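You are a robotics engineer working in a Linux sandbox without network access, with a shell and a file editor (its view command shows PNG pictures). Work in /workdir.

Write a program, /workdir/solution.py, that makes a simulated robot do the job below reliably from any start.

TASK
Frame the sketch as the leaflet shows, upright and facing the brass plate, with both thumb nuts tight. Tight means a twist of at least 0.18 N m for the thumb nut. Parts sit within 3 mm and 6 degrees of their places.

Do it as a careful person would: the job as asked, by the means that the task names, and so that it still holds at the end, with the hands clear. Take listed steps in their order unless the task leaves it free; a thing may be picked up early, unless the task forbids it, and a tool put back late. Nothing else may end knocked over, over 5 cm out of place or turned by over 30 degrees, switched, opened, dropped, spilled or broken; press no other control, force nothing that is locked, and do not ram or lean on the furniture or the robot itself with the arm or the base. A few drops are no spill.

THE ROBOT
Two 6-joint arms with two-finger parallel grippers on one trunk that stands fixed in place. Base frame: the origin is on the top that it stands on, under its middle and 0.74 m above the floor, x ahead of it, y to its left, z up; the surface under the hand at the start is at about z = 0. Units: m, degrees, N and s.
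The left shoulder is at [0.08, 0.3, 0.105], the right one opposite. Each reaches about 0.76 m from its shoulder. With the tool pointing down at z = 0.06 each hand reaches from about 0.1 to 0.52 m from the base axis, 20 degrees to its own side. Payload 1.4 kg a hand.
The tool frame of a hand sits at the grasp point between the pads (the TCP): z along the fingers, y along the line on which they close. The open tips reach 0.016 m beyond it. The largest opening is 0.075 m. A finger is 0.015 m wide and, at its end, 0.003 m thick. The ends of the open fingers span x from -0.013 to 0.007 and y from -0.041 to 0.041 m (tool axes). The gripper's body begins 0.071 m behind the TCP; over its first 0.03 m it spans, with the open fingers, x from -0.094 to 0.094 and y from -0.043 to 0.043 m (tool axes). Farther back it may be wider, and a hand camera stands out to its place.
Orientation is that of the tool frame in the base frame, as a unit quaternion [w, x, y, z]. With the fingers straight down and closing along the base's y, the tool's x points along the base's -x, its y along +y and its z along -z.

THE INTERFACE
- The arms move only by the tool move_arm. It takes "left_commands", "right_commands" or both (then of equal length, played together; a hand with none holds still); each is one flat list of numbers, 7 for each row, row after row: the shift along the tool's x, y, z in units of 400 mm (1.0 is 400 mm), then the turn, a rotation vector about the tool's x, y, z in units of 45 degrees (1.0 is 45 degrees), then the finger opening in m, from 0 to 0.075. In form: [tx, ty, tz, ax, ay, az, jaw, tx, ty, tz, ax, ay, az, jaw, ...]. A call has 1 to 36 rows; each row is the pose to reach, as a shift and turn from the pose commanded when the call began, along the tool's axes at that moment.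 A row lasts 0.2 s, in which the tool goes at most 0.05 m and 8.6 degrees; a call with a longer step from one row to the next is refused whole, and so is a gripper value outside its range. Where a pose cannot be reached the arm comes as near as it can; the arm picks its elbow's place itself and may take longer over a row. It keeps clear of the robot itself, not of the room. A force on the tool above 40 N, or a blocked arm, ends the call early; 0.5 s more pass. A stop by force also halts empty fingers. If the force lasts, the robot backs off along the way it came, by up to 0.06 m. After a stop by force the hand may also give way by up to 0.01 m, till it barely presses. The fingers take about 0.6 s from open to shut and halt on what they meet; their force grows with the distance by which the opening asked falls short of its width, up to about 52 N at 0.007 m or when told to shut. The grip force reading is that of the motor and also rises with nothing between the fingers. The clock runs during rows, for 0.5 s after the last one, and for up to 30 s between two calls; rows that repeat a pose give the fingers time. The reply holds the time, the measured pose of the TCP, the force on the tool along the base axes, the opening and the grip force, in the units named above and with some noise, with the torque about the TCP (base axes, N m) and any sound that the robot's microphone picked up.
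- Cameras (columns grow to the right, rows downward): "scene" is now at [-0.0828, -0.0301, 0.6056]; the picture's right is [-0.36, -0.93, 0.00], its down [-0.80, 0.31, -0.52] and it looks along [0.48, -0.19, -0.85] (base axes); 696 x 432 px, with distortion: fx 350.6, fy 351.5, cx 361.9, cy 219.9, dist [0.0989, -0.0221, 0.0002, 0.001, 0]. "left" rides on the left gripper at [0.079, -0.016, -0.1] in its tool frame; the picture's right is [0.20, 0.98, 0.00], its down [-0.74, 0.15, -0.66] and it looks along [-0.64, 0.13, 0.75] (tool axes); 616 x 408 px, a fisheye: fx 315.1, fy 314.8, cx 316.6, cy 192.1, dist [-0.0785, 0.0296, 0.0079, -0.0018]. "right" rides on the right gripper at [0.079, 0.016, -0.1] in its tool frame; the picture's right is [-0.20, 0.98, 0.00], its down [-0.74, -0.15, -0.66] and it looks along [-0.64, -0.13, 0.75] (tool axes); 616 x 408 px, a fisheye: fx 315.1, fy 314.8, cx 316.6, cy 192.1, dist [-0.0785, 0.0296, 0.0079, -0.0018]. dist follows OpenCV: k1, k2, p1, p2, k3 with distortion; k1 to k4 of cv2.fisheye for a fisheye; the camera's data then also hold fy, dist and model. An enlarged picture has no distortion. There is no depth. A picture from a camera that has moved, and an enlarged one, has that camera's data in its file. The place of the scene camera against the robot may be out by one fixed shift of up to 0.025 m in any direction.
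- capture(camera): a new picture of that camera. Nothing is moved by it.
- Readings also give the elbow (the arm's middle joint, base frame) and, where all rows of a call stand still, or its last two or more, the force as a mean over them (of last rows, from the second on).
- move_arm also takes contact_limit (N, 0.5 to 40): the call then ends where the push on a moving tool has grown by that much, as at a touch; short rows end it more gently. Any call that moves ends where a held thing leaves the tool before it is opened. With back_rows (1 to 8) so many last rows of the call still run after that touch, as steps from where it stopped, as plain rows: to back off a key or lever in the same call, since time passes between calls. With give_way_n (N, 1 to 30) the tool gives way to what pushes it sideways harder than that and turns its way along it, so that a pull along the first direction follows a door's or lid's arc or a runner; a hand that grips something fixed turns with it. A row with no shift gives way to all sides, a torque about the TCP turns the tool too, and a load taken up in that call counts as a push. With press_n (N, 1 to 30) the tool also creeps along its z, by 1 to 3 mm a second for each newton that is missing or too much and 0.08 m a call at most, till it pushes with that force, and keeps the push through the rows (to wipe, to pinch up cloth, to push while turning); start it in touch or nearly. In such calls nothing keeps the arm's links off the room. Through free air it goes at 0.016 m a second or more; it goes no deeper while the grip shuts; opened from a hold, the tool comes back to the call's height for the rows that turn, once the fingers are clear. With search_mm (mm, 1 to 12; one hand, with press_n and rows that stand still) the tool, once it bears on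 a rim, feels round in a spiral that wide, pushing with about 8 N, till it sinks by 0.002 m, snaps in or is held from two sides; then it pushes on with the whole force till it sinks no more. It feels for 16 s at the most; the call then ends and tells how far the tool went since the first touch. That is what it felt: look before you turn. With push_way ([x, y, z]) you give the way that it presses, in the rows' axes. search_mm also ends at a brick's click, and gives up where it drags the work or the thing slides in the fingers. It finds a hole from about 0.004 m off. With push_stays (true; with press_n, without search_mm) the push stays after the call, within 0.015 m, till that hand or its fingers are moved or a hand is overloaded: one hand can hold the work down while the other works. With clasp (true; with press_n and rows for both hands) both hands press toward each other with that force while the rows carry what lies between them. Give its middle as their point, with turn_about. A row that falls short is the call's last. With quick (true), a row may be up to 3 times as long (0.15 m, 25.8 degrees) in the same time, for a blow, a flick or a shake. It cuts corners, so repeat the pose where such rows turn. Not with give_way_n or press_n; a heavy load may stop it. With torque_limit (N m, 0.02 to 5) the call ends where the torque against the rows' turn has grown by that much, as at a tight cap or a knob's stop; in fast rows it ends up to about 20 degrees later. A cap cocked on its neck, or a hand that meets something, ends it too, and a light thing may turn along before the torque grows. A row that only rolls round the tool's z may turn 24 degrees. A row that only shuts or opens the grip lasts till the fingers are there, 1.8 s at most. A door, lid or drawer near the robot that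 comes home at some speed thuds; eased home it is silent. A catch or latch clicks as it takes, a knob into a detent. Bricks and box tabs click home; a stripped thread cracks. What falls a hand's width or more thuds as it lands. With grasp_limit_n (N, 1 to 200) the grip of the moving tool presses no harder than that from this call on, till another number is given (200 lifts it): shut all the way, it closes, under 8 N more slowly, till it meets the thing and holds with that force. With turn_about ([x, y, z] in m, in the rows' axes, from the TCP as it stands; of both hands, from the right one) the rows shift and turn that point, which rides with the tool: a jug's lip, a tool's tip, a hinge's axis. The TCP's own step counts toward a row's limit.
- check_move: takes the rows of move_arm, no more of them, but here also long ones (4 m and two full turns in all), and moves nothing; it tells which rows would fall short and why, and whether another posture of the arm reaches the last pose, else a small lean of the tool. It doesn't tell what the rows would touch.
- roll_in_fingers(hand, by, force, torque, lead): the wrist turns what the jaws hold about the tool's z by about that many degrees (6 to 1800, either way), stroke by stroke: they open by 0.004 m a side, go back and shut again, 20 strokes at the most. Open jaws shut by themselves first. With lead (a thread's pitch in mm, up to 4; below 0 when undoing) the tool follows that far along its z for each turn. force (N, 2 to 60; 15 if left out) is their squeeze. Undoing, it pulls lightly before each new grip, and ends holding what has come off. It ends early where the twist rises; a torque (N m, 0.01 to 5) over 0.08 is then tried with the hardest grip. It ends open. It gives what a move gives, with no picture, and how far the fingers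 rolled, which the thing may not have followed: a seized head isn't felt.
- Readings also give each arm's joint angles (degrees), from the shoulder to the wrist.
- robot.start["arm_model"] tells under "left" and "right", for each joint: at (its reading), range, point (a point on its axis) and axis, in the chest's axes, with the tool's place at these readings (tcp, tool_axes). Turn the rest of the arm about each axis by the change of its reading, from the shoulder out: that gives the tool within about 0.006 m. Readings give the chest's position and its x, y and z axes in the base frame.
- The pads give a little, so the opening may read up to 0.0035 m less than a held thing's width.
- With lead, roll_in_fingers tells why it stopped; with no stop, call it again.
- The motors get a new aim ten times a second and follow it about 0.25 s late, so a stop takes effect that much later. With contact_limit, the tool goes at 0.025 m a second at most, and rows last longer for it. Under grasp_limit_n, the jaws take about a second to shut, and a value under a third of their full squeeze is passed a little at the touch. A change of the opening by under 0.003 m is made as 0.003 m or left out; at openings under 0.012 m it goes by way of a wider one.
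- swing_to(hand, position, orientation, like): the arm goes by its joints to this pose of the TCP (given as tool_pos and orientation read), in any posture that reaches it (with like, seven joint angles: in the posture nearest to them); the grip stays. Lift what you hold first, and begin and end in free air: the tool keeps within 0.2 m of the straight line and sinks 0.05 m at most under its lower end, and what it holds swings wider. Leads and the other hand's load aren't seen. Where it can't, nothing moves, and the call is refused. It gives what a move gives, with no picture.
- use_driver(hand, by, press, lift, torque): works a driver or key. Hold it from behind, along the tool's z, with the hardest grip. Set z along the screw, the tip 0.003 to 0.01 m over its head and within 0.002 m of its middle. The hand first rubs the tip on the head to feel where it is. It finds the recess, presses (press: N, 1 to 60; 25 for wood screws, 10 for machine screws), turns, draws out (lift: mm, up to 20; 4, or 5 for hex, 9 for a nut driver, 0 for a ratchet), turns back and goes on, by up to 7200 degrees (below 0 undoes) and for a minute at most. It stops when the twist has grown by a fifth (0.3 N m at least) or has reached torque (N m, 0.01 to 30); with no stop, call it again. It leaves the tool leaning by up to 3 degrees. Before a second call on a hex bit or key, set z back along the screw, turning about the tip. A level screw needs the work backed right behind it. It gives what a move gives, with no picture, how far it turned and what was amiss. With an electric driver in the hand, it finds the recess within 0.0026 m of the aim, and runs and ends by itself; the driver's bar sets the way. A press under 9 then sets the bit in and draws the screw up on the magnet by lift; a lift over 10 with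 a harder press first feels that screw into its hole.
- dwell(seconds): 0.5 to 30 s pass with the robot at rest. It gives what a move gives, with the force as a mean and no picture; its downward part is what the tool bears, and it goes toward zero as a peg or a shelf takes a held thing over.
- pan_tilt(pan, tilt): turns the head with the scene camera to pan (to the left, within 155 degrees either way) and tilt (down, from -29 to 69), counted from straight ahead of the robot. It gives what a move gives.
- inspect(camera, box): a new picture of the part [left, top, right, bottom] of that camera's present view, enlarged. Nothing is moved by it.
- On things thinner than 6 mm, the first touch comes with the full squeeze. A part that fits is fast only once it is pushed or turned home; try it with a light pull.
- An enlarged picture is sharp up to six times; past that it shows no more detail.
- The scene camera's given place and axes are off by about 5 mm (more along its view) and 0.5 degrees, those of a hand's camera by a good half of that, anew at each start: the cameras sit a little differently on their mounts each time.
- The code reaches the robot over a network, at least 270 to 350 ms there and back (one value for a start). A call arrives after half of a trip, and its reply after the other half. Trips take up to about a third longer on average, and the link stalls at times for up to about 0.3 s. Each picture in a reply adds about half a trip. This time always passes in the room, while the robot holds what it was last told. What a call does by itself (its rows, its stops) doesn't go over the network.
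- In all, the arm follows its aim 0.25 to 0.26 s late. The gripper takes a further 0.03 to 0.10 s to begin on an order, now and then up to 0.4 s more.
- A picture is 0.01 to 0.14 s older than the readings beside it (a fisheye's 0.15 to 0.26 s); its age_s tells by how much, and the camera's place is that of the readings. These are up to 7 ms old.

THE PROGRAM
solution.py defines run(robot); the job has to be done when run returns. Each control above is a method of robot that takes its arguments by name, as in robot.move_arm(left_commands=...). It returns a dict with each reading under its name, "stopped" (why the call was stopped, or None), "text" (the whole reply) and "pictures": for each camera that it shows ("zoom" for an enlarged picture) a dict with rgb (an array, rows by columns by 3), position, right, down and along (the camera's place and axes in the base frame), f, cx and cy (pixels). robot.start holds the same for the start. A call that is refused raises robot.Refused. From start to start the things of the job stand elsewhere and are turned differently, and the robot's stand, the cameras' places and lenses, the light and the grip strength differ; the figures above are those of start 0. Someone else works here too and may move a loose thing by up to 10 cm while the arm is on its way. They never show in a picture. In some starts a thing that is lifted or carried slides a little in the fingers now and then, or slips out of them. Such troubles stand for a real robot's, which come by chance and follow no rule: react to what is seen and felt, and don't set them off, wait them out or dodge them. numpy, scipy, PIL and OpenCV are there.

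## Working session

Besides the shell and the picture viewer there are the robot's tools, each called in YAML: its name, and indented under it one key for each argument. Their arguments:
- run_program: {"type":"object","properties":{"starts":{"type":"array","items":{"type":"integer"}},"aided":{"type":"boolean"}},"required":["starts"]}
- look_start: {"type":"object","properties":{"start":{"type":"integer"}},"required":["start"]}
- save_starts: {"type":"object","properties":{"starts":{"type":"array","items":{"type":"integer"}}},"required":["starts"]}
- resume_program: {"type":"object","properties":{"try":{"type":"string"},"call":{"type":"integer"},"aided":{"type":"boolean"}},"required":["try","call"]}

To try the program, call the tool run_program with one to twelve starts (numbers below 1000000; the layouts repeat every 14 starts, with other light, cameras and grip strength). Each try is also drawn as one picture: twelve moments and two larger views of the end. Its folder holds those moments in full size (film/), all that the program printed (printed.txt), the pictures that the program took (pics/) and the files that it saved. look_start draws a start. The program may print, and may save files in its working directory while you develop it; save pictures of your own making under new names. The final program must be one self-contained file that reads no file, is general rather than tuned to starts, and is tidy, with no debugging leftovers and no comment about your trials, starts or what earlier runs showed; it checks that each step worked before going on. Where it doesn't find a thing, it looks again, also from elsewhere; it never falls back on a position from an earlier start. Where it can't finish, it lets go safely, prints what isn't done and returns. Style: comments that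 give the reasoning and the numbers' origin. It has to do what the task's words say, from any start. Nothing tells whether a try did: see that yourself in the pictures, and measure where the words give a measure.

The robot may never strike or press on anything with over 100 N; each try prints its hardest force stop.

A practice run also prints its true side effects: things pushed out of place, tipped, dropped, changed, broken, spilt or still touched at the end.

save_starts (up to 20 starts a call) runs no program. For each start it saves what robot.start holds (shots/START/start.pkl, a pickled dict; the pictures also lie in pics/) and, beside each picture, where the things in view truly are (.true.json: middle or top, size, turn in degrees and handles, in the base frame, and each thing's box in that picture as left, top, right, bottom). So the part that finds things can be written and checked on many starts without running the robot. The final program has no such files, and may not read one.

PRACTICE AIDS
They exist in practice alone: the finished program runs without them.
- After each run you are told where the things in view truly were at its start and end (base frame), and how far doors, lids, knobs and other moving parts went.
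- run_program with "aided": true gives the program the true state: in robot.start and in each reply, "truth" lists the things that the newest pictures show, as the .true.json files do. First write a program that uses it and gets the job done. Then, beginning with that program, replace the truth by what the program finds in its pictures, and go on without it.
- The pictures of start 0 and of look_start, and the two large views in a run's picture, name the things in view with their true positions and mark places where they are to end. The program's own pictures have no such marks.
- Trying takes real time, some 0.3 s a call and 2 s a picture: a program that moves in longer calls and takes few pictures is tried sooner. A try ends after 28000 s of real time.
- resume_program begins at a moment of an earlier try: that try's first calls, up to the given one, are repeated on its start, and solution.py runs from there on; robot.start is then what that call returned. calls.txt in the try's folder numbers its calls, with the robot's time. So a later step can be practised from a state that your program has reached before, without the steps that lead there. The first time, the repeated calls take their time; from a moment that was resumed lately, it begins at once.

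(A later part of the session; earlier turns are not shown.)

```bash
cd /workdir; cat > solution.py <<'EOF'
import numpy as np, pickle
def run(robot):
    r = robot.inspect(camera="scene", box=[180, 70, 390, 230])
    print(r['text'])
    print({k:(v if k!='rgb' else v.shape) for k,v in r['pictures']['zoom'].items()})
    for box in ([190,105,260,150],[250,95,325,145],[320,85,390,135],[195,145,270,190],[265,140,335,180],[325,130,390,170],[205,180,280,225],[270,175,340,215],[325,165,395,205],
                [280,195,380,275],[315,260,445,360],[190,250,270,355],[380,180,450,255],[280,310,320,340]):
        r = robot.inspect(camera="scene", box=box)
EOF
```

```text
(no output)
```

run_program:
  starts: [2]
  aided: true

```text
start 2: the program ran to its end; ended at 9 s after 15 calls; force stops 0; side effects: none; picture: runs/002_start2/film.png
truly, at the start (base frame, m): frame base middle [0.167, -0.143, 0.073], turned 97.0 degrees; frame side middle [0.201, -0.331, 0.051], turned 18.0 degrees; frame side middle [0.37, -0.305, 0.051], turned -101.0 degrees; ball and cone sketch middle [0.412, -0.08, 0.053], turned -99.0 degrees; window mount middle [0.372, -0.074, 0.053], turned -99.0 degrees; acrylic pane middle [0.333, -0.068, 0.053], turned -99.0 degrees; top rail middle [0.291, 0.148, 0.007], turned -23.0 degrees; thumb nut middle [0.332, -0.226, 0.009], turned 137.0 degrees; thumb nut middle [0.19, 0.019, 0.009], turned 31.0 degrees; manikin chest middle [0.351, 0.41, 0.05], turned -90.0 degrees; manikin forearm middle [0.281, 0.377, 0.052], turned -90.0 degrees; manikin forearm middle [0.281, 0.447, 0.052], turned -90.0 degrees; peg board middle [0.283, 0.45, 0.021], turned -90.0 degrees; manikin upper arm middle [0.213, 0.413, 0.033], turned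 -90.0 degrees; manikin thigh middle [0.351, 0.525, 0.05], turned -90.0 degrees; sheet rack middle [0.37, -0.074, 0.012], turned -99.0 degrees
truly, at the end (base frame, m): frame base middle [0.167, -0.143, 0.073], turned 97.0 degrees; frame side middle [0.201, -0.331, 0.051], turned 18.0 degrees; frame side middle [0.37, -0.305, 0.051], turned -101.0 degrees; ball and cone sketch middle [0.412, -0.08, 0.053], turned -99.0 degrees; window mount middle [0.372, -0.074, 0.053], turned -99.0 degrees; acrylic pane middle [0.333, -0.068, 0.053], turned -99.0 degrees; top rail middle [0.291, 0.148, 0.007], turned -23.0 degrees; thumb nut middle [0.332, -0.226, 0.009], turned 137.0 degrees; thumb nut middle [0.19, 0.019, 0.009], turned 31.0 degrees; manikin chest middle [0.351, 0.41, 0.05], turned -90.0 degrees; manikin forearm middle [0.281, 0.377, 0.052], turned -90.0 degrees; manikin forearm middle [0.281, 0.447, 0.052], turned -90.0 degrees; peg board middle [0.283, 0.45, 0.021], turned -90.0 degrees; manikin upper arm middle [0.213, 0.413, 0.033], turned -90.0 degrees; manikin thigh middle [0.351, 0.525, 0.05], turned -90.0 degrees; sheet rack middle [0.37, -0.074, 0.012], turned -99.0 degrees
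2.78 times; it has an f, cx and cy of its own
{'position': array([-0.0705, -0.027 ,  0.617 ]), 'right': array([-0.288 , -0.9576,  0.    ]), 'down': array([-0.7482,  0.225 , -0.6242]), 'along': array([ 0.5978, -0.1797, -0.7813]), 'f': 855.6, 'cx': 554.3, 'cy': 406.1, 'age_s': 0.089, 'rgb': (434, 696, 3)}
```

```bash
cd /workdir; ls -R runs/002_start2 | head -60; cat runs/002_start2/calls.txt; python3 -c "
import cv2, numpy as np, glob
fs=sorted(glob.glob('runs/002_start2/pics/*zoom*.png'))
print(fs)
ims=[cv2.resize(cv2.imread(f),(640,400)) for f in fs]
cv2.imwrite('/tmp/a.png',np.vstack([np.hstack(ims[1+3*k:4+3*k]) for k in range(3)]))
cv2.imwrite('/tmp/b.png',np.vstack([np.hstack(ims[10:13]),np.hstack([ims[13],ims[14],ims[0]])]))
"
```

```text
runs/002_start2:
calls.txt
film
film.png
pics
printed.txt
solution.py

runs/002_start2/film:
00_0s.png
01_0s.png
02_0s.png
03_5s.png
04_5s.png
05_5s.png
06_5s.png
07_5s.png
08_5s.png
09_9s.png
10_9s.png
11_9s.png

runs/002_start2/pics:
000_left.json
000_left.png
000_right.json
000_right.png
000_scene.json
000_scene.png
001_zoom.json
001_zoom.png
002_zoom.json
002_zoom.png
003_zoom.json
003_zoom.png
004_zoom.json
004_zoom.png
005_zoom.json
005_zoom.png
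006_zoom.json
006_zoom.png
007_zoom.json
007_zoom.png
008_zoom.json
008_zoom.png
009_zoom.json
009_zoom.png
010_zoom.json
010_zoom.png
012_zoom.json
012_zoom.png
013_zoom.json
013_zoom.png
014_zoom.json
014_zoom.png
015_zoom.json
015_zoom.png
016_zoom.json
016_zoom.png
1 0.2 s inspect
2 0.8 s inspect
3 1.4 s inspect
4 2.0 s inspect
5 2.6 s inspect
6 3.1 s inspect
7 3.7 s inspect
8 4.3 s inspect
9 4.9 s inspect
10 5.5 s inspect
11 6.1 s inspect
12 6.6 s inspect
13 7.2 s inspect
14 7.8 s inspect
15 8.3 s inspect
['runs/002_start2/pics/001_zoom.png', 'runs/002_start2/pics/002_zoom.png', 'runs/002_start2/pics/003_zoom.png', 'runs/002_start2/pics/004_zoom.png', 'runs/002_start2/pics/005_zoom.png', 'runs/002_start2/pics/006_zoom.png', 'runs/002_start2/pics/007_zoom.png', 'runs/002_start2/pics/008_zoom.png', 'runs/002_start2/pics/009_zoom.png', 'runs/002_start2/pics/010_zoom.png', 'runs/002_start2/pics/012_zoom.png', 'runs/002_start2/pics/013_zoom.png', 'runs/002_start2/pics/014_zoom.png', 'runs/002_start2/pics/015_zoom.png', 'runs/002_start2/pics/016_zoom.png']
```

View /tmp/a.png

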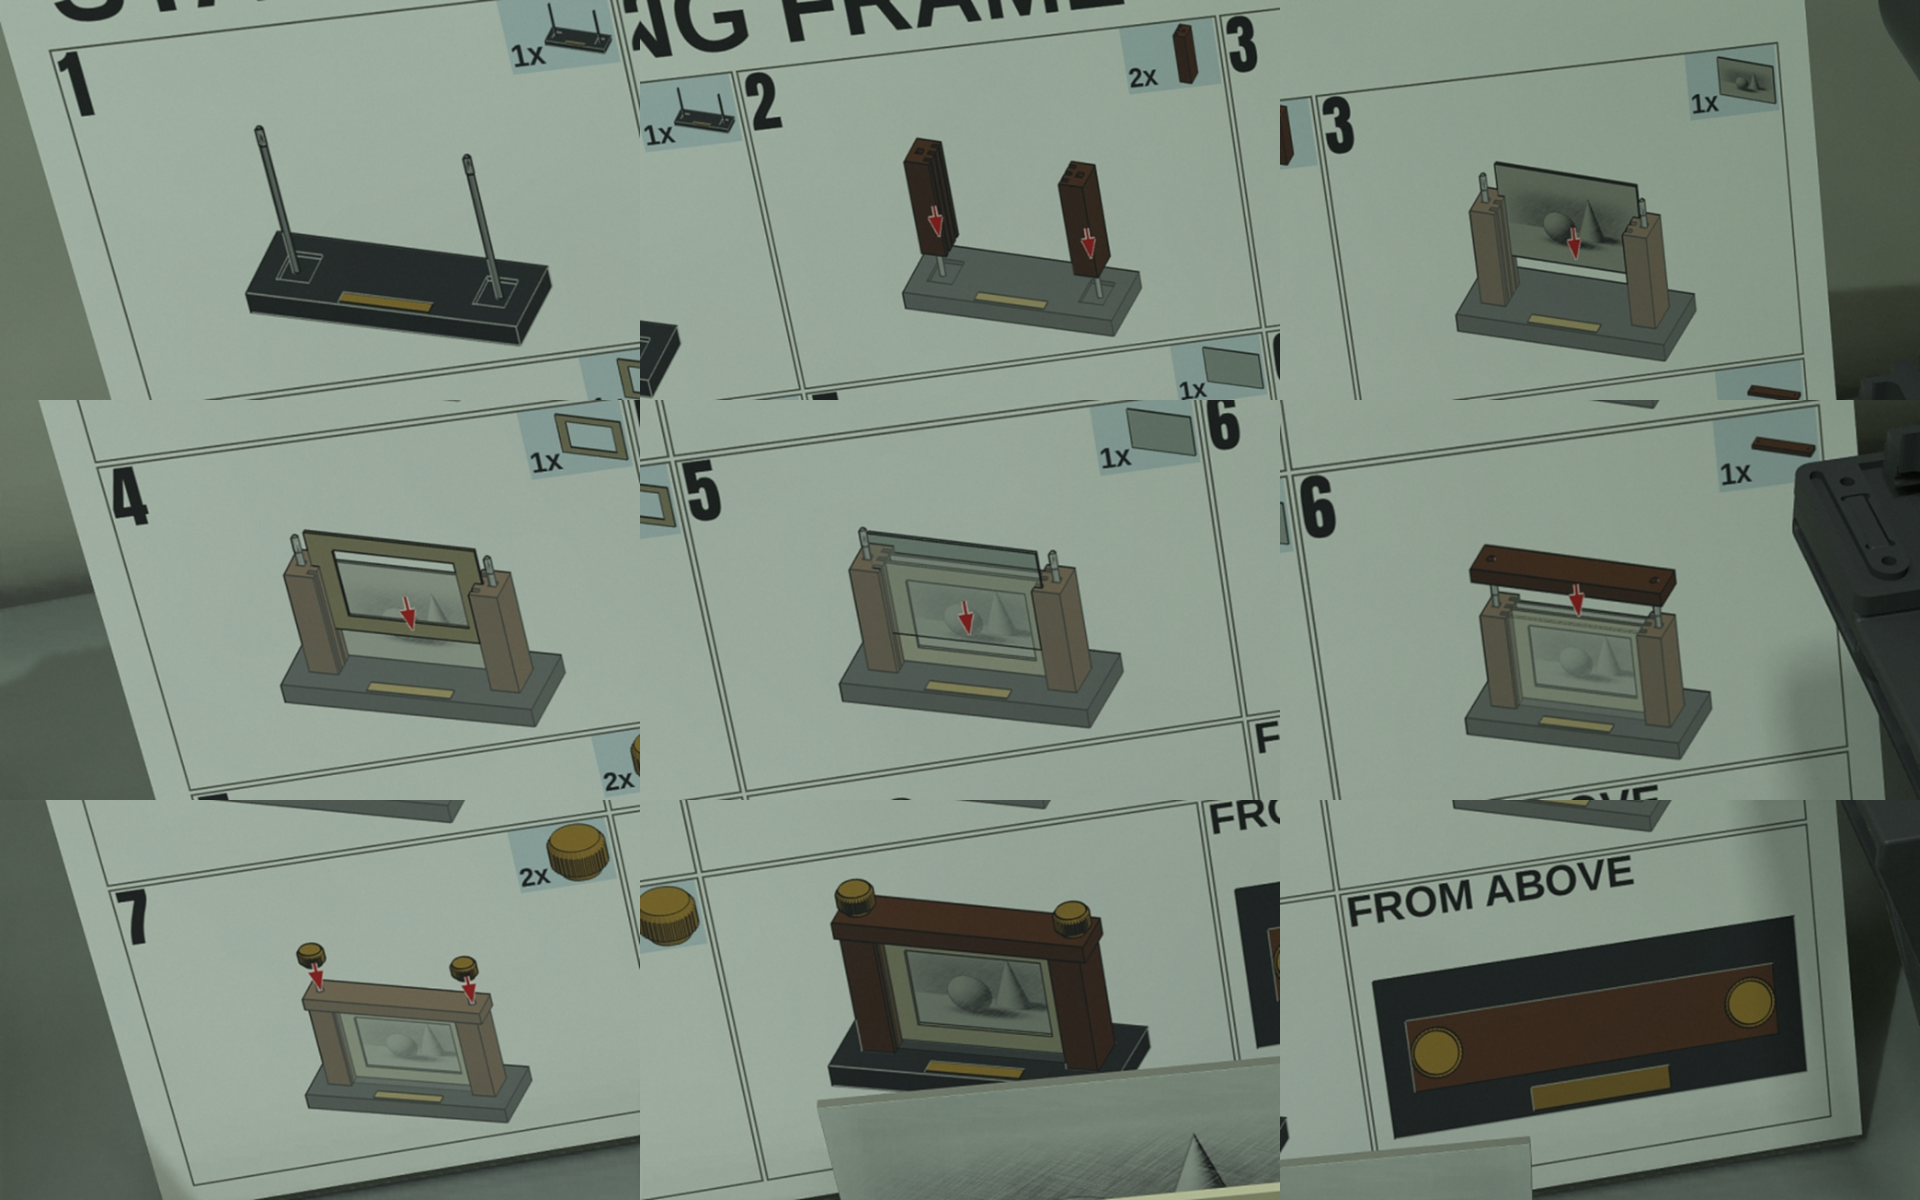

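View /tmp/b.png

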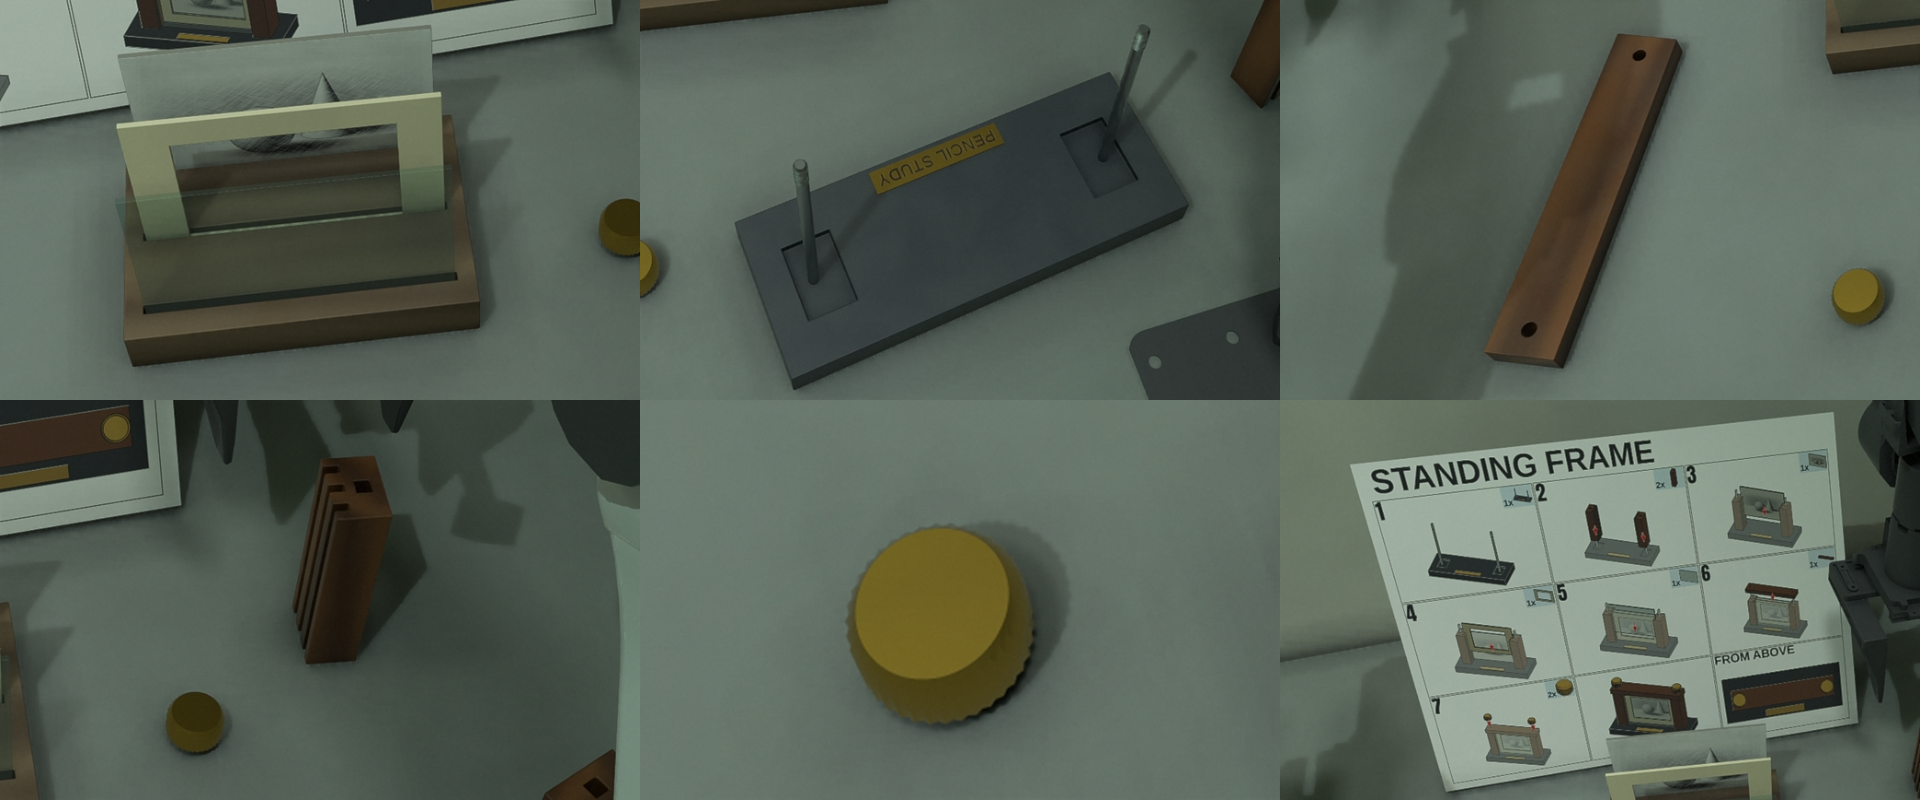

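```bash
mkdir -p /workdir/dev; cd /workdir; python3 -c "
import pickle, numpy as np
for i in [0,3,11]:
    s=pickle.load(open(f'shots/{i}/start.pkl','rb'))
    m=s['arm_model']['right']
    print(m['at']); print(np.array(m['point'])); print(m['tcp'])
    for c in ['right','left','scene']:
        p=s['pictures'][c]; print(c,p['f'],p['fy'],p['cx'],p['cy'],p['dist'],p['rgb'].shape)
"
cat > solution.py <<'EOF'
import numpy as np, pickle, time, os
def run(robot):
    print(os.getcwd(), os.cpu_count(), [a for a in dir(robot) if not a.startswith('_')])
    t=time.time()
    r = robot.move_arm(right_commands=[0,0,-0.05,0,0,0,0.075]*2)
    print(time.time()-t, r.keys(), r['pictures'].keys(), type(r['pictures'])); print(r['text'])
    t=time.time()
    r = robot.check_move(right_commands=[0,0,-0.1,0,0,0,0.075, 0,0,-0.2,0,0,0,0.075,0,0,-0.3,0,0,0,0.075])
    print(time.time()-t, r.keys()); print(r['text'])
    t=time.time()
    r = robot.dwell(seconds=0.5)
    print(time.time()-t, r.keys()); print(r['text'])
    t=time.time()
    r = robot.capture(camera='right')
    print(time.time()-t, r.keys()); print(r['text'])
    t=time.time()
    r = robot.inspect(camera='right', box=[200,100,450,250])
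    print(time.time()-t, r.keys()); print(r['text']); print({k:(v if k!='rgb' else v.shape) for k,v in r['pictures']['zoom'].items()})
    t=time.time()
    r = robot.pan_tilt(pan=-40, tilt=55)
    print(time.time()-t, r.keys(), r['pictures'].keys()); print(r['text'])
    t=time.time()
    r = robot.swing_to(hand='right', position=[0.3,-0.35,0.2], orientation=[0,0.0,0.966,0.0])
    print(time.time()-t, r.keys()); print(r['text'])
EOF
```

```text
[0.45, 25.67, 0.0, 73.67, 81.77, 89.41, 0.75]
[[ 0.06   -0.3    -0.0409]
 [ 0.08   -0.2998  0.    ]
 [ 0.08   -0.2998  0.    ]
 [ 0.1944 -0.2989  0.238 ]
 [ 0.4459 -0.297   0.2574]
 [ 0.4839 -0.2967  0.1826]
 [ 0.4437 -0.2966  0.1481]]
[0.3972, -0.2951, 0.018]
right 315.1 314.8 316.6 192.1 [-0.0785  0.0296  0.0079 -0.0018] (408, 616, 3)
left 315.1 314.8 316.6 192.1 [-0.0785  0.0296  0.0079 -0.0018] (408, 616, 3)
scene 350.6 351.5 361.9 219.9 [ 0.0989 -0.0221  0.0002  0.001   0.    ] (432, 696, 3)
[0.5, 4.61, 0.0, 99.9, 76.13, 89.38, 0.85]
[[ 0.06   -0.3    -0.0409]
 [ 0.08   -0.2998  0.    ]
 [ 0.08   -0.2998  0.    ]
 [ 0.1012 -0.2996  0.2632]
 [ 0.3534 -0.2974  0.2599]
 [ 0.3921 -0.2971  0.1854]
 [ 0.3522 -0.2971  0.1506]]
[0.3067, -0.2954, 0.0201]
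right 315.1 314.8 316.6 192.1 [-0.0785  0.0296  0.0079 -0.0018] (408, 616, 3)
left 315.1 314.8 316.6 192.1 [-0.0785  0.0296  0.0079 -0.0018] (408, 616, 3)
scene 257.8 258.5 361.9 219.9 [ 0.0989 -0.0221  0.0002  0.001   0.    ] (432, 696, 3)
[-62.13, 20.55, 0.0, 79.87, 78.04, 89.14, -61.49]
[[ 0.06   -0.3    -0.0409]
 [ 0.0694 -0.3177  0.    ]
 [ 0.0694 -0.3177  0.    ]
 [ 0.1127 -0.3996  0.2472]
 [ 0.2304 -0.6222  0.2619]
 [ 0.2498 -0.6589  0.189 ]
 [ 0.2322 -0.6245  0.1527]]
[0.1916, -0.6263, 0.0206]
right 315.1 314.8 316.6 192.1 [-0.0785  0.0296  0.0079 -0.0018] (408, 616, 3)
left 315.1 314.8 316.6 192.1 [-0.0785  0.0296  0.0079 -0.0018] (408, 616, 3)
scene 348.8 349.7 361.9 219.9 [ 0.0989 -0.0221  0.0002  0.001   0.    ] (432, 696, 3)
```

run_program:
  starts: [0]
  aided: true

```text
start 0: the program crashed; ended at 6 s after 7 calls; force stops 0; side effects: none; picture: runs/003_start0/film.png
truly, at the start (base frame, m): frame base middle [0.248, -0.14, 0.073], turned -89.0 degrees; frame side middle [0.163, -0.452, 0.051], turned -73.0 degrees; frame side middle [0.151, -0.144, 0.018], turned 126.0 degrees; ball and cone sketch middle [0.419, -0.072, 0.053], turned -84.0 degrees; window mount middle [0.379, -0.076, 0.053], turned -84.0 degrees; acrylic pane middle [0.34, -0.08, 0.053], turned -84.0 degrees; top rail middle [0.186, 0.103, 0.007], turned -9.0 degrees; thumb nut middle [0.113, -0.113, 0.009], turned -145.0 degrees; thumb nut middle [0.361, -0.305, 0.009], turned 15.0 degrees; manikin chest middle [0.351, 0.31, 0.05], turned -90.0 degrees; manikin forearm middle [0.281, 0.277, 0.052], turned -90.0 degrees; manikin forearm middle [0.281, 0.347, 0.052], turned -90.0 degrees; manikin thigh middle [0.351, 0.425, 0.05], turned -90.0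 degrees; peg board middle [0.283, 0.35, 0.021], turned -90.0 degrees; manikin shin middle [0.288, 0.425, 0.05], turned -90.0 degrees; manikin upper arm middle [0.213, 0.313, 0.033], turned -90.0 degrees
truly, at the end (base frame, m): frame base middle [0.248, -0.14, 0.073], turned -89.0 degrees; frame side middle [0.163, -0.452, 0.051], turned -73.0 degrees; frame side middle [0.151, -0.144, 0.018], turned 126.0 degrees; ball and cone sketch middle [0.419, -0.072, 0.053], turned -84.0 degrees; window mount middle [0.379, -0.076, 0.053], turned -84.0 degrees; acrylic pane middle [0.34, -0.08, 0.053], turned -84.0 degrees; top rail middle [0.186, 0.103, 0.007], turned -9.0 degrees; thumb nut middle [0.113, -0.113, 0.009], turned -145.0 degrees; thumb nut middle [0.361, -0.305, 0.009], turned 15.0 degrees; manikin chest middle [0.351, 0.31, 0.05], turned -90.0 degrees; manikin forearm middle [0.281, 0.277, 0.052], turned -90.0 degrees; manikin forearm middle [0.281, 0.347, 0.052], turned -90.0 degrees; manikin thigh middle [0.351, 0.425, 0.05], turned -90.0 degrees; peg board middle [0.283, 0.35, 0.021], turned -90.0 degrees; manikin shin middle [0.288, 0.425, 0.05], turned -90.0 degrees; framing leaflet middle [0.623, -0.251, 0.133], turned -90.0 degrees
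.1, 86.1, 89.4, 0.8]
right_elbow: [0.195, -0.2992, 0.3429]
chest position: [0.0, 0.0001, 0.105]
chest axes: [[1.0, 0.0, 0.0], [0.0, 1.0, 0.0], [0.0, 0.0, 1.0]]
head pan, tilt: [-21.3, 58.7]
0.5262072086334229 dict_keys(['stopped', 'text', 'taken', 'truth', 'pictures'])
taken
0.49477696418762207 dict_keys(['stopped', 'text', '2.21 times; it has an f, cx and cy of its own', 'truth', 'pictures'])
2.21 times; it has an f, cx and cy of its own
{'position': array([ 0.3189, -0.2793,  0.2439]), 'right': array([0.2067, 0.9784, 0.0054]), 'down': array([ 0.7497, -0.162 ,  0.6417]), 'along': array([ 0.6287, -0.1287, -0.767 ]), 'f': 696.7, 'cx': 284.0, 'cy': 352.0, 'age_s': 0.231, 'rgb': (616, 616, 3)}
0.26374006271362305 dict_keys(['stopped', 'text', 'time_s', 'left_tool_pos', 'left_orientation', 'left_contact_force', 'left_torque', 'left_width', 'left_grasp_force', 'left_joint angles', 'left_elbow', 'right_tool_pos', 'right_orientation', 'right_contact_force', 'right_torque', 'right_width', 'right_grasp_force', 'right_joint angles', 'right_elbow', 'chest position', 'chest axes', 'head pan, tilt', 'truth', 'pictures']) dict_keys([])
time_s: 5.4
left_tool_pos: [0.3972, 0.2942, 0.1163]
left_orientation: [-0.007, -0.003, 1.0, -0.006]
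left_contact_force: [-0.1, 0.6, 0.5]
left_torque: [0.03, 0.04, -0.02]
left_width: 0.0751
left_grasp_force: 0.1
left_joint angles: [0.5, 25.3, 0.0, 75.7, 79.8, 89.3, 0.8]
left_elbow: [0.1929, 0.299, 0.3442]
right_tool_pos: [0.3963, -0.295, 0.142]
right_orientation: [-0.009, 0.003, 1.0, 0.005]
right_contact_force: [-3.5, 0.1, -2.6]
right_torque: [-0.03, -0.08, 0.0]
right_width: 0.0751
right_grasp_force: 0.0
right_joint angles: [0.5, 25.9, 0.0, 69.0, 86.1, 89.4, 0.8]
right_elbow: [0.195, -0.2992, 0.3429]
chest position: [0.0, 0.0001, 0.105]
chest axes: [[1.0, 0.0, 0.0], [0.0, 1.0, 0.0], [0.0, 0.0, 1.0]]
head pan, tilt: [-40.0, 55.1]
Traceback (most recent call last):
  File "solution.py", line 23, in run
    r = robot.swing_to(hand='right', position=[0.3,-0.35,0.2], orientation=[0,0.0,0.966,0.0])
Refused: it found no way there; nothing moved
```

```bash
cd /workdir; grep -v -E "^(left_|chest|head)" runs/003_start0/printed.txt | cut -c1-400 | head -50; ls runs/003_start0/pics runs/003_start0; cat runs/003_start0/calls.txt
```

```text
/workdir/runs/003_start0 2 ['Refused', 'start']
0.21333837509155273 dict_keys(['stopped', 'text', 'time_s', 'left_tool_pos', 'left_orientation', 'left_contact_force', 'left_torque', 'left_width', 'left_grasp_force', 'left_joint angles', 'left_elbow', 'right_tool_pos', 'right_orientation', 'right_contact_force', 'right_torque', 'right_width', 'right_grasp_force', 'right_joint angles', 'right_elbow', "right joints allow a turn about the tool's z 
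time_s: 1.1
right_tool_pos: [0.3972, -0.2949, 0.1415]
right_orientation: [-0.007, 0.003, 1.0, 0.005]
right_contact_force: [-3.2, 0.4, -1.5]
right_torque: [-0.01, -0.04, 0.03]
right_width: 0.0751
right_grasp_force: 0.1
right_joint angles: [0.5, 25.9, 0.0, 69.1, 85.8, 89.4, 0.8]
right_elbow: [0.195, -0.2992, 0.3429]
right joints allow a turn about the tool's z of: [120.0, -120.0]
0.10427641868591309 dict_keys(['stopped', 'text', 'right hand would fall short', 'truth', 'pictures'])
right hand would fall short: row 1, 2, 3 (row 1: joint 4 at its end (1 is at the shoulder); short by 0.035 m and 0.0 degrees; no clear posture reaches the last pose from here; it does with the tool turned by [0.0, -30.0, 0.0] degrees about the base axes)
0.21283483505249023 dict_keys(['stopped', 'text', 'time_s', 'left_tool_pos', 'left_orientation', 'left_contact_force', 'left_mean force', 'left_torque', 'left_width', 'left_grasp_force', 'left_joint angles', 'left_elbow', 'right_tool_pos', 'right_orientation', 'right_contact_force', 'right_mean force', 'right_torque', 'right_width', 'right_grasp_force', 'right_joint angles', 'right_elbow', 'chest 
time_s: 2.8
right_tool_pos: [0.3961, -0.2949, 0.1419]
right_orientation: [-0.01, 0.003, 1.0, 0.005]
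right_contact_force: [-3.4, -0.2, -1.3]
right_mean force: [-3.32, -0.03, -2.11]
right_torque: [-0.01, -0.03, 0.02]
right_width: 0.0751
right_grasp_force: 0.1
right_joint angles: [0.5, 25.9, 0.0, 69.1, 86.1, 89.4, 0.8]
right_elbow: [0.195, -0.2992, 0.3429]
0.5262072086334229 dict_keys(['stopped', 'text', 'taken', 'truth', 'pictures'])
taken
0.49477696418762207 dict_keys(['stopped', 'text', '2.21 times; it has an f, cx and cy of its own', 'truth', 'pictures'])
2.21 times; it has an f, cx and cy of its own
{'position': array([ 0.3189, -0.2793,  0.2439]), 'right': array([0.2067, 0.9784, 0.0054]), 'down': array([ 0.7497, -0.162 ,  0.6417]), 'along': array([ 0.6287, -0.1287, -0.767 ]), 'f': 696.7, 'cx': 284.0, 'cy': 352.0, 'age_s': 0.231, 'rgb': (616, 616, 3)}
0.26374006271362305 dict_keys(['stopped', 'text', 'time_s', 'left_tool_pos', 'left_orientation', 'left_contact_force', 'left_torque', 'left_width', 'left_grasp_force', 'left_joint angles', 'left_elbow', 'right_tool_pos', 'right_orientation', 'right_contact_force', 'right_torque', 'right_width', 'right_grasp_force', 'right_joint angles', 'right_elbow', 'chest position', 'chest axes', 'head pan, til
time_s: 5.4
right_tool_pos: [0.3963, -0.295, 0.142]
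right_orientation: [-0.009, 0.003, 1.0, 0.005]
right_contact_force: [-3.5, 0.1, -2.6]
right_torque: [-0.03, -0.08, 0.0]
right_width: 0.0751
right_grasp_force: 0.0
right_joint angles: [0.5, 25.9, 0.0, 69.0, 86.1, 89.4, 0.8]
right_elbow: [0.195, -0.2992, 0.3429]
Traceback (most recent call last):
  File "solution.py", line 23, in run
    r = robot.swing_to(hand='right', position=[0.3,-0.35,0.2], orientation=[0,0.0,0.966,0.0])
runs/003_start0:
calls.txt
film
film.png
pics
printed.txt
solution.py

runs/003_start0/pics:
000_left.json
000_left.png
000_right.json
000_right.png
000_scene.json
000_scene.png
004_right.json
004_right.png
005_zoom.json
005_zoom.png
1 1.1 s move_arm
2 1.4 s check_move
3 2.8 s dwell
4 3.1 s capture
5 3.6 s inspect
6 5.4 s pan_tilt
```

```bash
cd /workdir; sed -n 2p runs/003_start0/printed.txt | cut -c350-
```

```text
ow', "right joints allow a turn about the tool's z of", 'chest position', 'chest axes', 'head pan, tilt', 'truth', 'pictures']) dict_keys([]) <class 'dict'>
```

```bash
cd /workdir; cat > dev/geo.py <<'EOF'
import numpy as np, cv2
from scipy.spatial.transform import Rotation as Rot
def rv(v): return cv2.Rodrigues(np.asarray(v,float))[0]
def logR(R): return Rot.from_matrix(R).as_rotvec()
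def rz(a): return rv([0,0,np.radians(a)])
def ry(a): return rv([0,np.radians(a),0])
def rx(a): return rv([np.radians(a),0,0])
def T(R=None,p=(0,0,0)):
    M=np.eye(4)
    if R is not None: M[:3,:3]=R
    M[:3,3]=p
    return M
def inv(M): return T(M[:3,:3].T,-M[:3,:3].T@M[:3,3])
def ap(M,P): return np.asarray(P)@M[:3,:3].T+M[:3,3]
def quatR(q): return Rot.from_quat([q[1],q[2],q[3],q[0]]).as_matrix()
def Rquat(R):
    q=Rot.from_matrix(R).as_quat(); return [q[3],q[0],q[1],q[2]]
DOWN=np.diag([-1.,1,-1])
def tool(r,h): return T(quatR(r[h+'_orientation']),r[h+'_tool_pos'])
def campose(p):
    R=np.array([p['right'],p['down'],p['along']]).T
    u,_,vt=np.linalg.svd(R)
    return T(u@vt,p['position'])
def project(p,P):
    P=np.asarray(P,float); z=np.maximum(P[...,2],1e-4)
    x,y=P[...,0]/z,P[...,1]/z
    m=p.get('model')
    if m=='fisheye':
        k=p['dist']; r=np.hypot(P[...,0],P[...,1])+1e-12; t=np.arctan2(r,P[...,2]); t2=np.minimum(t,1.5)**2
        s=t*(1+t2*(k[0]+t2*(k[1]+t2*(k[2]+t2*k[3]))))/r
        x,y=P[...,0]*s,P[...,1]*s
    elif m=='radial':
        k=p['dist']; r2=np.minimum(x*x+y*y,3.); s=1+r2*(k[0]+r2*(k[1]+r2*k[4]))
        x,y=x*s+2*k[2]*x*y+k[3]*(r2+2*x*x), y*s+k[2]*(r2+2*y*y)+2*k[3]*x*y
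    return np.stack([p['cx']+p['f']*x,p['cy']+p.get('fy',p['f'])*y],-1)
class Kin:
    def __init__(s,m):
        k=[0,1,3,4,5,6]; s.k=k
        s.at=np.array(m['at'])[k]; s.rng=np.array(m['range'])[k]
        s.pt=np.array(m['point'])[k]+[0,0,.105]; s.ax=np.array(m['axis'])[k]; s.ax/=np.linalg.norm(s.ax,axis=1)[:,None]
        u,_,vt=np.linalg.svd(np.array(m['tool_axes']).T)
        s.M=T(u@vt,np.array(m['tcp'])+[0,0,.105])
    def fk(s,q,jac=False):
        G=np.eye(4); A=[];P=[]
        for i in range(6):
            A.append(G[:3,:3]@s.ax[i]); P.append(ap(G,s.pt[i]))
            R=rv(s.ax[i]*np.radians(q[i]-s.at[i])); G=G@T(R,s.pt[i]-R@s.pt[i])
        M=G@s.M
        if not jac: return M
        A=np.array(A);P=np.array(P)
        return M,np.vstack([np.cross(A,M[:3,3]-P).T,A.T]),P
    def ik(s,M,q0=None):
        q=np.array(s.at if q0 is None else q0,float)
        for _ in range(60):
            F,J,_p=s.fk(q,True)
            e=np.r_[M[:3,3]-F[:3,3],logR(M[:3,:3]@F[:3,:3].T)]
            if np.abs(e).max()<1e-6: break
            d=np.degrees(np.linalg.solve(J.T@J+1e-5*np.eye(6),J.T@e))
            q+=d*min(1,20/np.abs(d).max())
        return q,np.abs(e).max()
EOF
cat > dev/rob.py <<'EOF'
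import sys,pickle; sys.path.insert(0,'/workdir/dev')
from geo import *
class R:
    def __init__(s,robot):
        s.r=robot; s.last=robot.start; s.jaw={'left':.075,'right':.075}; s.log=[]
        s.kin={h:Kin(robot.start['arm_model'][h]) for h in ('left','right')} if 'arm_model' in robot.start else None
    def pose(s,h='right'): return tool(s.last,h)
    def q(s,h='right'): return np.array(s.last[h+'_joint angles'])[[0,1,3,4,5,6]]
    def rel(s,D,h='right',n=None,hold=1,**kw):
        w=logR(D[:3,:3]); t=D[:3,3]
        n=n or int(max(1,np.ceil(np.linalg.norm(t)/.03),np.ceil(np.degrees(np.linalg.norm(w))/7)))
        rows=[]
        for f in list(np.arange(1,n+1)/n)+[1]*hold: rows+=list(t*f/.4)+list(np.degrees(w)*f/45)+[s.jaw[h]]
        s.last=s.r.move_arm(**{h+'_commands':[float(v) for v in rows]},**kw)
        if s.last['stopped']: print('STOP',s.last['stopped'])
        return s.last
    def go(s,M,h='right',it=2,**kw):
        for i in range(it): s.rel(inv(s.pose(h))@M,h,**kw)
    def snap(s,cam,box=None,tag=''):
        r=s.r.capture(camera=cam) if box is None else s.r.inspect(camera=cam,box=[int(b) for b in box])
        p=r['pictures'][cam if box is None else 'zoom']
        s.log.append(dict(pic=p,cam=cam,tag=tag,box=box,read={k:v for k,v in s.last.items() if k not in('pictures','text','truth')},truth=r.get('truth')))
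        return p
    def zoom(s,cam,full,P,tag='',m=15):
        uv=project(full,ap(inv(campose(full)),P)); H,W=full['rgb'].shape[:2]
        lo=np.clip(uv.min(0)-m,0,[W-10,H-10]); hi=np.clip(uv.max(0)+m,10,[W,H])
        return s.snap(cam,[*lo,*hi],tag)
    def save(s): pickle.dump(s.log,open('log.pkl','wb'))
def look_pose(target,az,dist,el):
    """tool pose whose right camera looks at target; az = heading of tool -x; el = tool pitch outward"""
    R=rz(az)@ry(-el)@DOWN
    c=np.array([.079,.016,-.1]); a=np.array([-.64,-.13,.75]); a=a+np.array([.22,0.03,.2]); a/=np.linalg.norm(a)
    return T(R,np.array(target)-R@(c+a*dist))
def corners(c,size,yaw):
    return np.array([[i,j,k] for i in(-.5,.5) for j in(-.5,.5) for k in(-.5,.5)])*size@rz(yaw).T+c
EOF
cat > solution.py <<'EOF'
import sys; sys.path.insert(0,'/workdir/dev')
from rob import *
def run(robot):
    r=R(robot); k=r.kin['right']
    base=corners([0.248,-0.14,0.073],[.21,.08,.145],-89)
    rng=np.random.default_rng(0)
    r.go(T(ry(-30)@DOWN,[.36,-.295,.22]),it=1)
    n=0
    while n<30:
        az=rng.uniform(-50,130); el=rng.uniform(-20,45); d=rng.uniform(.22,.36)
        M=look_pose([.248,-.14,.03],az,d,el)@T(rx(rng.uniform(-15,15)))
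        q,e=k.ik(M)
        if e>1e-4 or (q<k.rng[:,0]+4).any() or (q>k.rng[:,1]-4).any() or M[2,3]<.185: continue
        if np.hypot(M[0,3]+.03,M[1,3])<.22: continue
        try:
            r.last=robot.swing_to(hand='right',position=M[:3,3].tolist(),orientation=[float(x) for x in Rquat(M[:3,:3])],like=[float(x) for x in np.insert(q,2,0)])
        except robot.Refused as ex:
            print('refused',ex); continue
        r.last=robot.dwell(seconds=.5)
        E=inv(M)@r.pose()
        print(n,np.round(M[:3,3],3),np.round(q),np.round(r.q()-q,1),np.round((r.pose()[:3,3]-M[:3,3])*1000,1))
        full=r.snap('right',tag='base'); r.log[-1]['cmd']=M
        r.zoom('right',full,base,'basez')
        n+=1
    r.save()
EOF
```

```text
(no output)
```

run_program:
  starts: [0]
  aided: true

```text
start 0: the program ran to its end; ended at 117 s after 121 calls; force stops 0; side effects: none; picture: runs/004_start0/film.png
truly, at the start (base frame, m): frame base middle [0.248, -0.14, 0.073], turned -89.0 degrees; frame side middle [0.163, -0.452, 0.051], turned -73.0 degrees; frame side middle [0.151, -0.144, 0.018], turned 126.0 degrees; ball and cone sketch middle [0.419, -0.072, 0.053], turned -84.0 degrees; window mount middle [0.379, -0.076, 0.053], turned -84.0 degrees; acrylic pane middle [0.34, -0.08, 0.053], turned -84.0 degrees; top rail middle [0.186, 0.103, 0.007], turned -9.0 degrees; thumb nut middle [0.113, -0.113, 0.009], turned -145.0 degrees; thumb nut middle [0.361, -0.305, 0.009], turned 15.0 degrees; manikin chest middle [0.351, 0.31, 0.05], turned -90.0 degrees; manikin forearm middle [0.281, 0.277, 0.052], turned -90.0 degrees; manikin forearm middle [0.281, 0.347, 0.052], turned -90.0 degrees; manikin thigh middle [0.351, 0.425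, 0.05], turned -90.0 degrees; peg board middle [0.283, 0.35, 0.021], turned -90.0 degrees; manikin shin middle [0.288, 0.425, 0.05], turned -90.0 degrees; manikin upper arm middle [0.213, 0.313, 0.033], turned -90.0 degrees
truly, at the end (base frame, m): frame base middle [0.248, -0.14, 0.073], turned -89.0 degrees; frame side middle [0.163, -0.452, 0.051], turned -73.0 degrees; frame side middle [0.151, -0.144, 0.018], turned 126.0 degrees; ball and cone sketch middle [0.419, -0.072, 0.053], turned -84.0 degrees; window mount middle [0.379, -0.076, 0.053], turned -84.0 degrees; acrylic pane middle [0.34, -0.08, 0.053], turned -84.0 degrees; top rail middle [0.186, 0.103, 0.007], turned -9.0 degrees; thumb nut middle [0.113, -0.113, 0.009], turned -145.0 degrees; thumb nut middle [0.361, -0.305, 0.009], turned 15.0 degrees; manikin chest middle [0.351, 0.31, 0.05], turned -90.0 degrees; manikin forearm middle [0.281, 0.277, 0.052], turned -90.0 degrees; manikin forearm middle [0.281, 0.347, 0.052], turned -90.0 degrees; manikin thigh middle [0.351, 0.425, 0.05], turned -90.0 degrees; peg board middle [0.283, 0.35, 0.021], turned -90.0 degrees; manikin shin middle [0.288, 0.425, 0.05], turned -90.0 degrees; manikin upper arm middle [0.213, 0.313, 0.033], turned -90.0 degrees
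  78. 102.  77.] [-0.1 -0.3  0.9  0.5 -0.6 -0.6] [-4.1 -4.1 -4. ]
7 [ 0.187 -0.114  0.189] [ 48. -17. 104.  78.  92.  59.] [ 0.  -0.4  1.   0.7  0.5  0.4] [-3.3 -5.2 -4.2]
8 [ 0.159 -0.172  0.199] [ 42. -27. 108.  83.  83.  13.] [ 0.4 -0.3 -0.6 -0.7  0.8  0.5] [3.3 2.3 3.4]
9 [ 0.265 -0.195  0.2  ] [ 35. -18. 103.  82.  86. -84.] [ 0.4 -0.4  1.   0.6 -0.4  0.7] [-6.2 -1.2 -4.7]
10 [ 0.163 -0.169  0.191] [ 46. -26. 109.  81.  88.  18.] [-0.1  0.3 -0.6  0.3 -0.4 -0.7] [-0.   0.7  2.4]
11 [ 0.235 -0.141  0.186] [ 65. -11. 105.  81. 109. -66.] [-0.1 -0.3  1.   0.3 -0.7  0.6] [-3.8 -3.9 -4.4]
12 [ 0.118 -0.218  0.187] [ 58. -50. 119.  83.  97.  18.] [-0.2  0.2 -0.8 -0.4 -0.5 -0.4] [0.6 2.8 4.1]
13 [ 0.236 -0.172  0.188] [ 51. -11. 101.  83. 101. -38.] [ 0.3  0.   0.9 -0.2  0.3  0.6] [-1.8 -1.2 -3.8]
14 [ 0.172 -0.191  0.185] [ 54. -27. 111.  82. 102.  12.] [-0.4 -0.1 -0.8 -0.1 -0.9 -0.8] [0.6 2.2 2.8]
15 [ 0.18  -0.12   0.213] [ 44. -17.  99.  83.  85.  48.] [ 0.2 -0.4  1.   0.   0.5 -0.5] [-2.3 -3.6 -3.6]
16 [ 0.169 -0.232  0.187] [ 34. -40. 116.  81.  86. -21.] [ 0.1  0.2 -0.8  0.1 -0.3  0.3] [0.6 1.9 3.5]
17 [ 0.246 -0.251  0.191] [ 12. -28. 111.  81.  72. -80.] [ 0.2 -0.3  1.1  0.1  0.7  0.9] [-4.  -2.  -4.9]
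18 [ 0.211 -0.098  0.215] [ 43. -12.  96.  82.  89.  77.] [-0.2 -0.3  0.9  0.1 -0.4 -0.3] [-2.6 -1.8 -2.5]
19 [ 0.249 -0.123  0.204] [ 26. -10.  99.  81.  78.  77.] [ 0.  -0.4 -0.6  0.6  0.7  0.5] [ 0.4 -2.   3.3]
20 [ 0.177 -0.112  0.188] [ 54. -17. 104.  80.  97.  64.] [-0.2  0.3 -0.5 -0.2 -0.6  0.7] [0.8 3.5 2. ]
21 [ 0.216 -0.223  0.198] [ 32. -25. 107.  84.  86. -44.] [ 0.2  0.4 -0.9 -0.6  0.5  0.4] [4.7 1.9 3.5]
22 [ 0.214 -0.196  0.187] [ 39. -18. 105.  83.  89. -29.] [-0.2 -0.1  0.8  0.3 -0.5 -0.6] [-2.8 -1.9 -3. ]
23 [ 0.247 -0.163  0.19 ] [ 52. -11. 101.  83.  99. -66.] [ 0.  -0.5  1.1  0.  -0.5  0.6] [-4.1 -2.9 -3.9]
24 [ 0.152 -0.233  0.19 ] [ 58. -44. 117.  84. 107.   7.] [-0.7  0.1 -0.7 -0.2 -0.9 -0.8] [0.5 2.1 3. ]
25 [ 0.197 -0.215  0.196] [ 45. -29. 110.  82.  97. -20.] [-0.  -0.   0.9  0.5  0.2  0.4] [-3.  -3.6 -4.3]
26 [ 0.143 -0.182  0.198] [ 52. -32. 110.  84.  93.  21.] [-0.3 -0.   0.9 -0.5  0.5 -0.5] [ 2.2 -1.5 -3.3]
27 [ 0.133 -0.207  0.186] [ 55. -44. 117.  82.  96.  16.] [-0.7  0.1 -0.9  0.4 -1.   0.3] [-1.1  0.9  3.5]
28 [ 0.162 -0.119  0.189] [ 57. -22. 107.  79.  98.  60.] [ 0.3  0.1  0.8  0.3 -0.5 -0.5] [-4.3 -1.9 -4.2]
29 [ 0.203 -0.223  0.2  ] [ 41. -30. 109.  82.  95. -28.] [ 0.1  0.1 -0.7 -0.6  0.3  0.3] [3.4 2.2 3.5]
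```

```bash
cd /workdir; cat > dev/viz.py <<'EOF'
import cv2,numpy as np
def sheet(ims,path,cols=3,w=520,h=380):
    out=[]
    for im in ims:
        s=min(w/im.shape[1],h/im.shape[0]); t=cv2.resize(im,None,fx=s,fy=s,interpolation=cv2.INTER_AREA if s<1 else cv2.INTER_CUBIC)
        c=np.zeros((h,w,3),np.uint8); c[:t.shape[0],:t.shape[1]]=t[:h,:w]; out.append(c)
    while len(out)%cols: out.append(np.zeros((h,w,3),np.uint8))
    cv2.imwrite(path,np.vstack([np.hstack(out[i:i+cols]) for i in range(0,len(out),cols)])[:,:,::-1])
EOF
python3 -c "
import sys; sys.path.insert(0,'dev')
from viz import *; import pickle
L=pickle.load(open('runs/004_start0/log.pkl','rb'))
sheet([L[i]['pic']['rgb'] for i in (0,1,14,15,18,19)],'/tmp/a.png',cols=2,w=616,h=408)
for i in (1,15,19): print(L[i]['box'],L[i]['pic']['f'],L[i]['pic']['rgb'].shape)
"
```

```text
[np.float64(191.7244243646453), np.float64(0.0), np.float64(423.4561917368665), np.float64(271.2707717304986)] 579.6 (616, 616, 3)
[np.float64(141.78132200659547), np.float64(4.597734414567157), np.float64(475.87243000091917), np.float64(294.1588118685655)] 423.7 (616, 616, 3)
[np.float64(231.92351293087293), np.float64(0.0), np.float64(476.11709356975865), np.float64(282.16813905619847)] 529.3 (616, 616, 3)
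```

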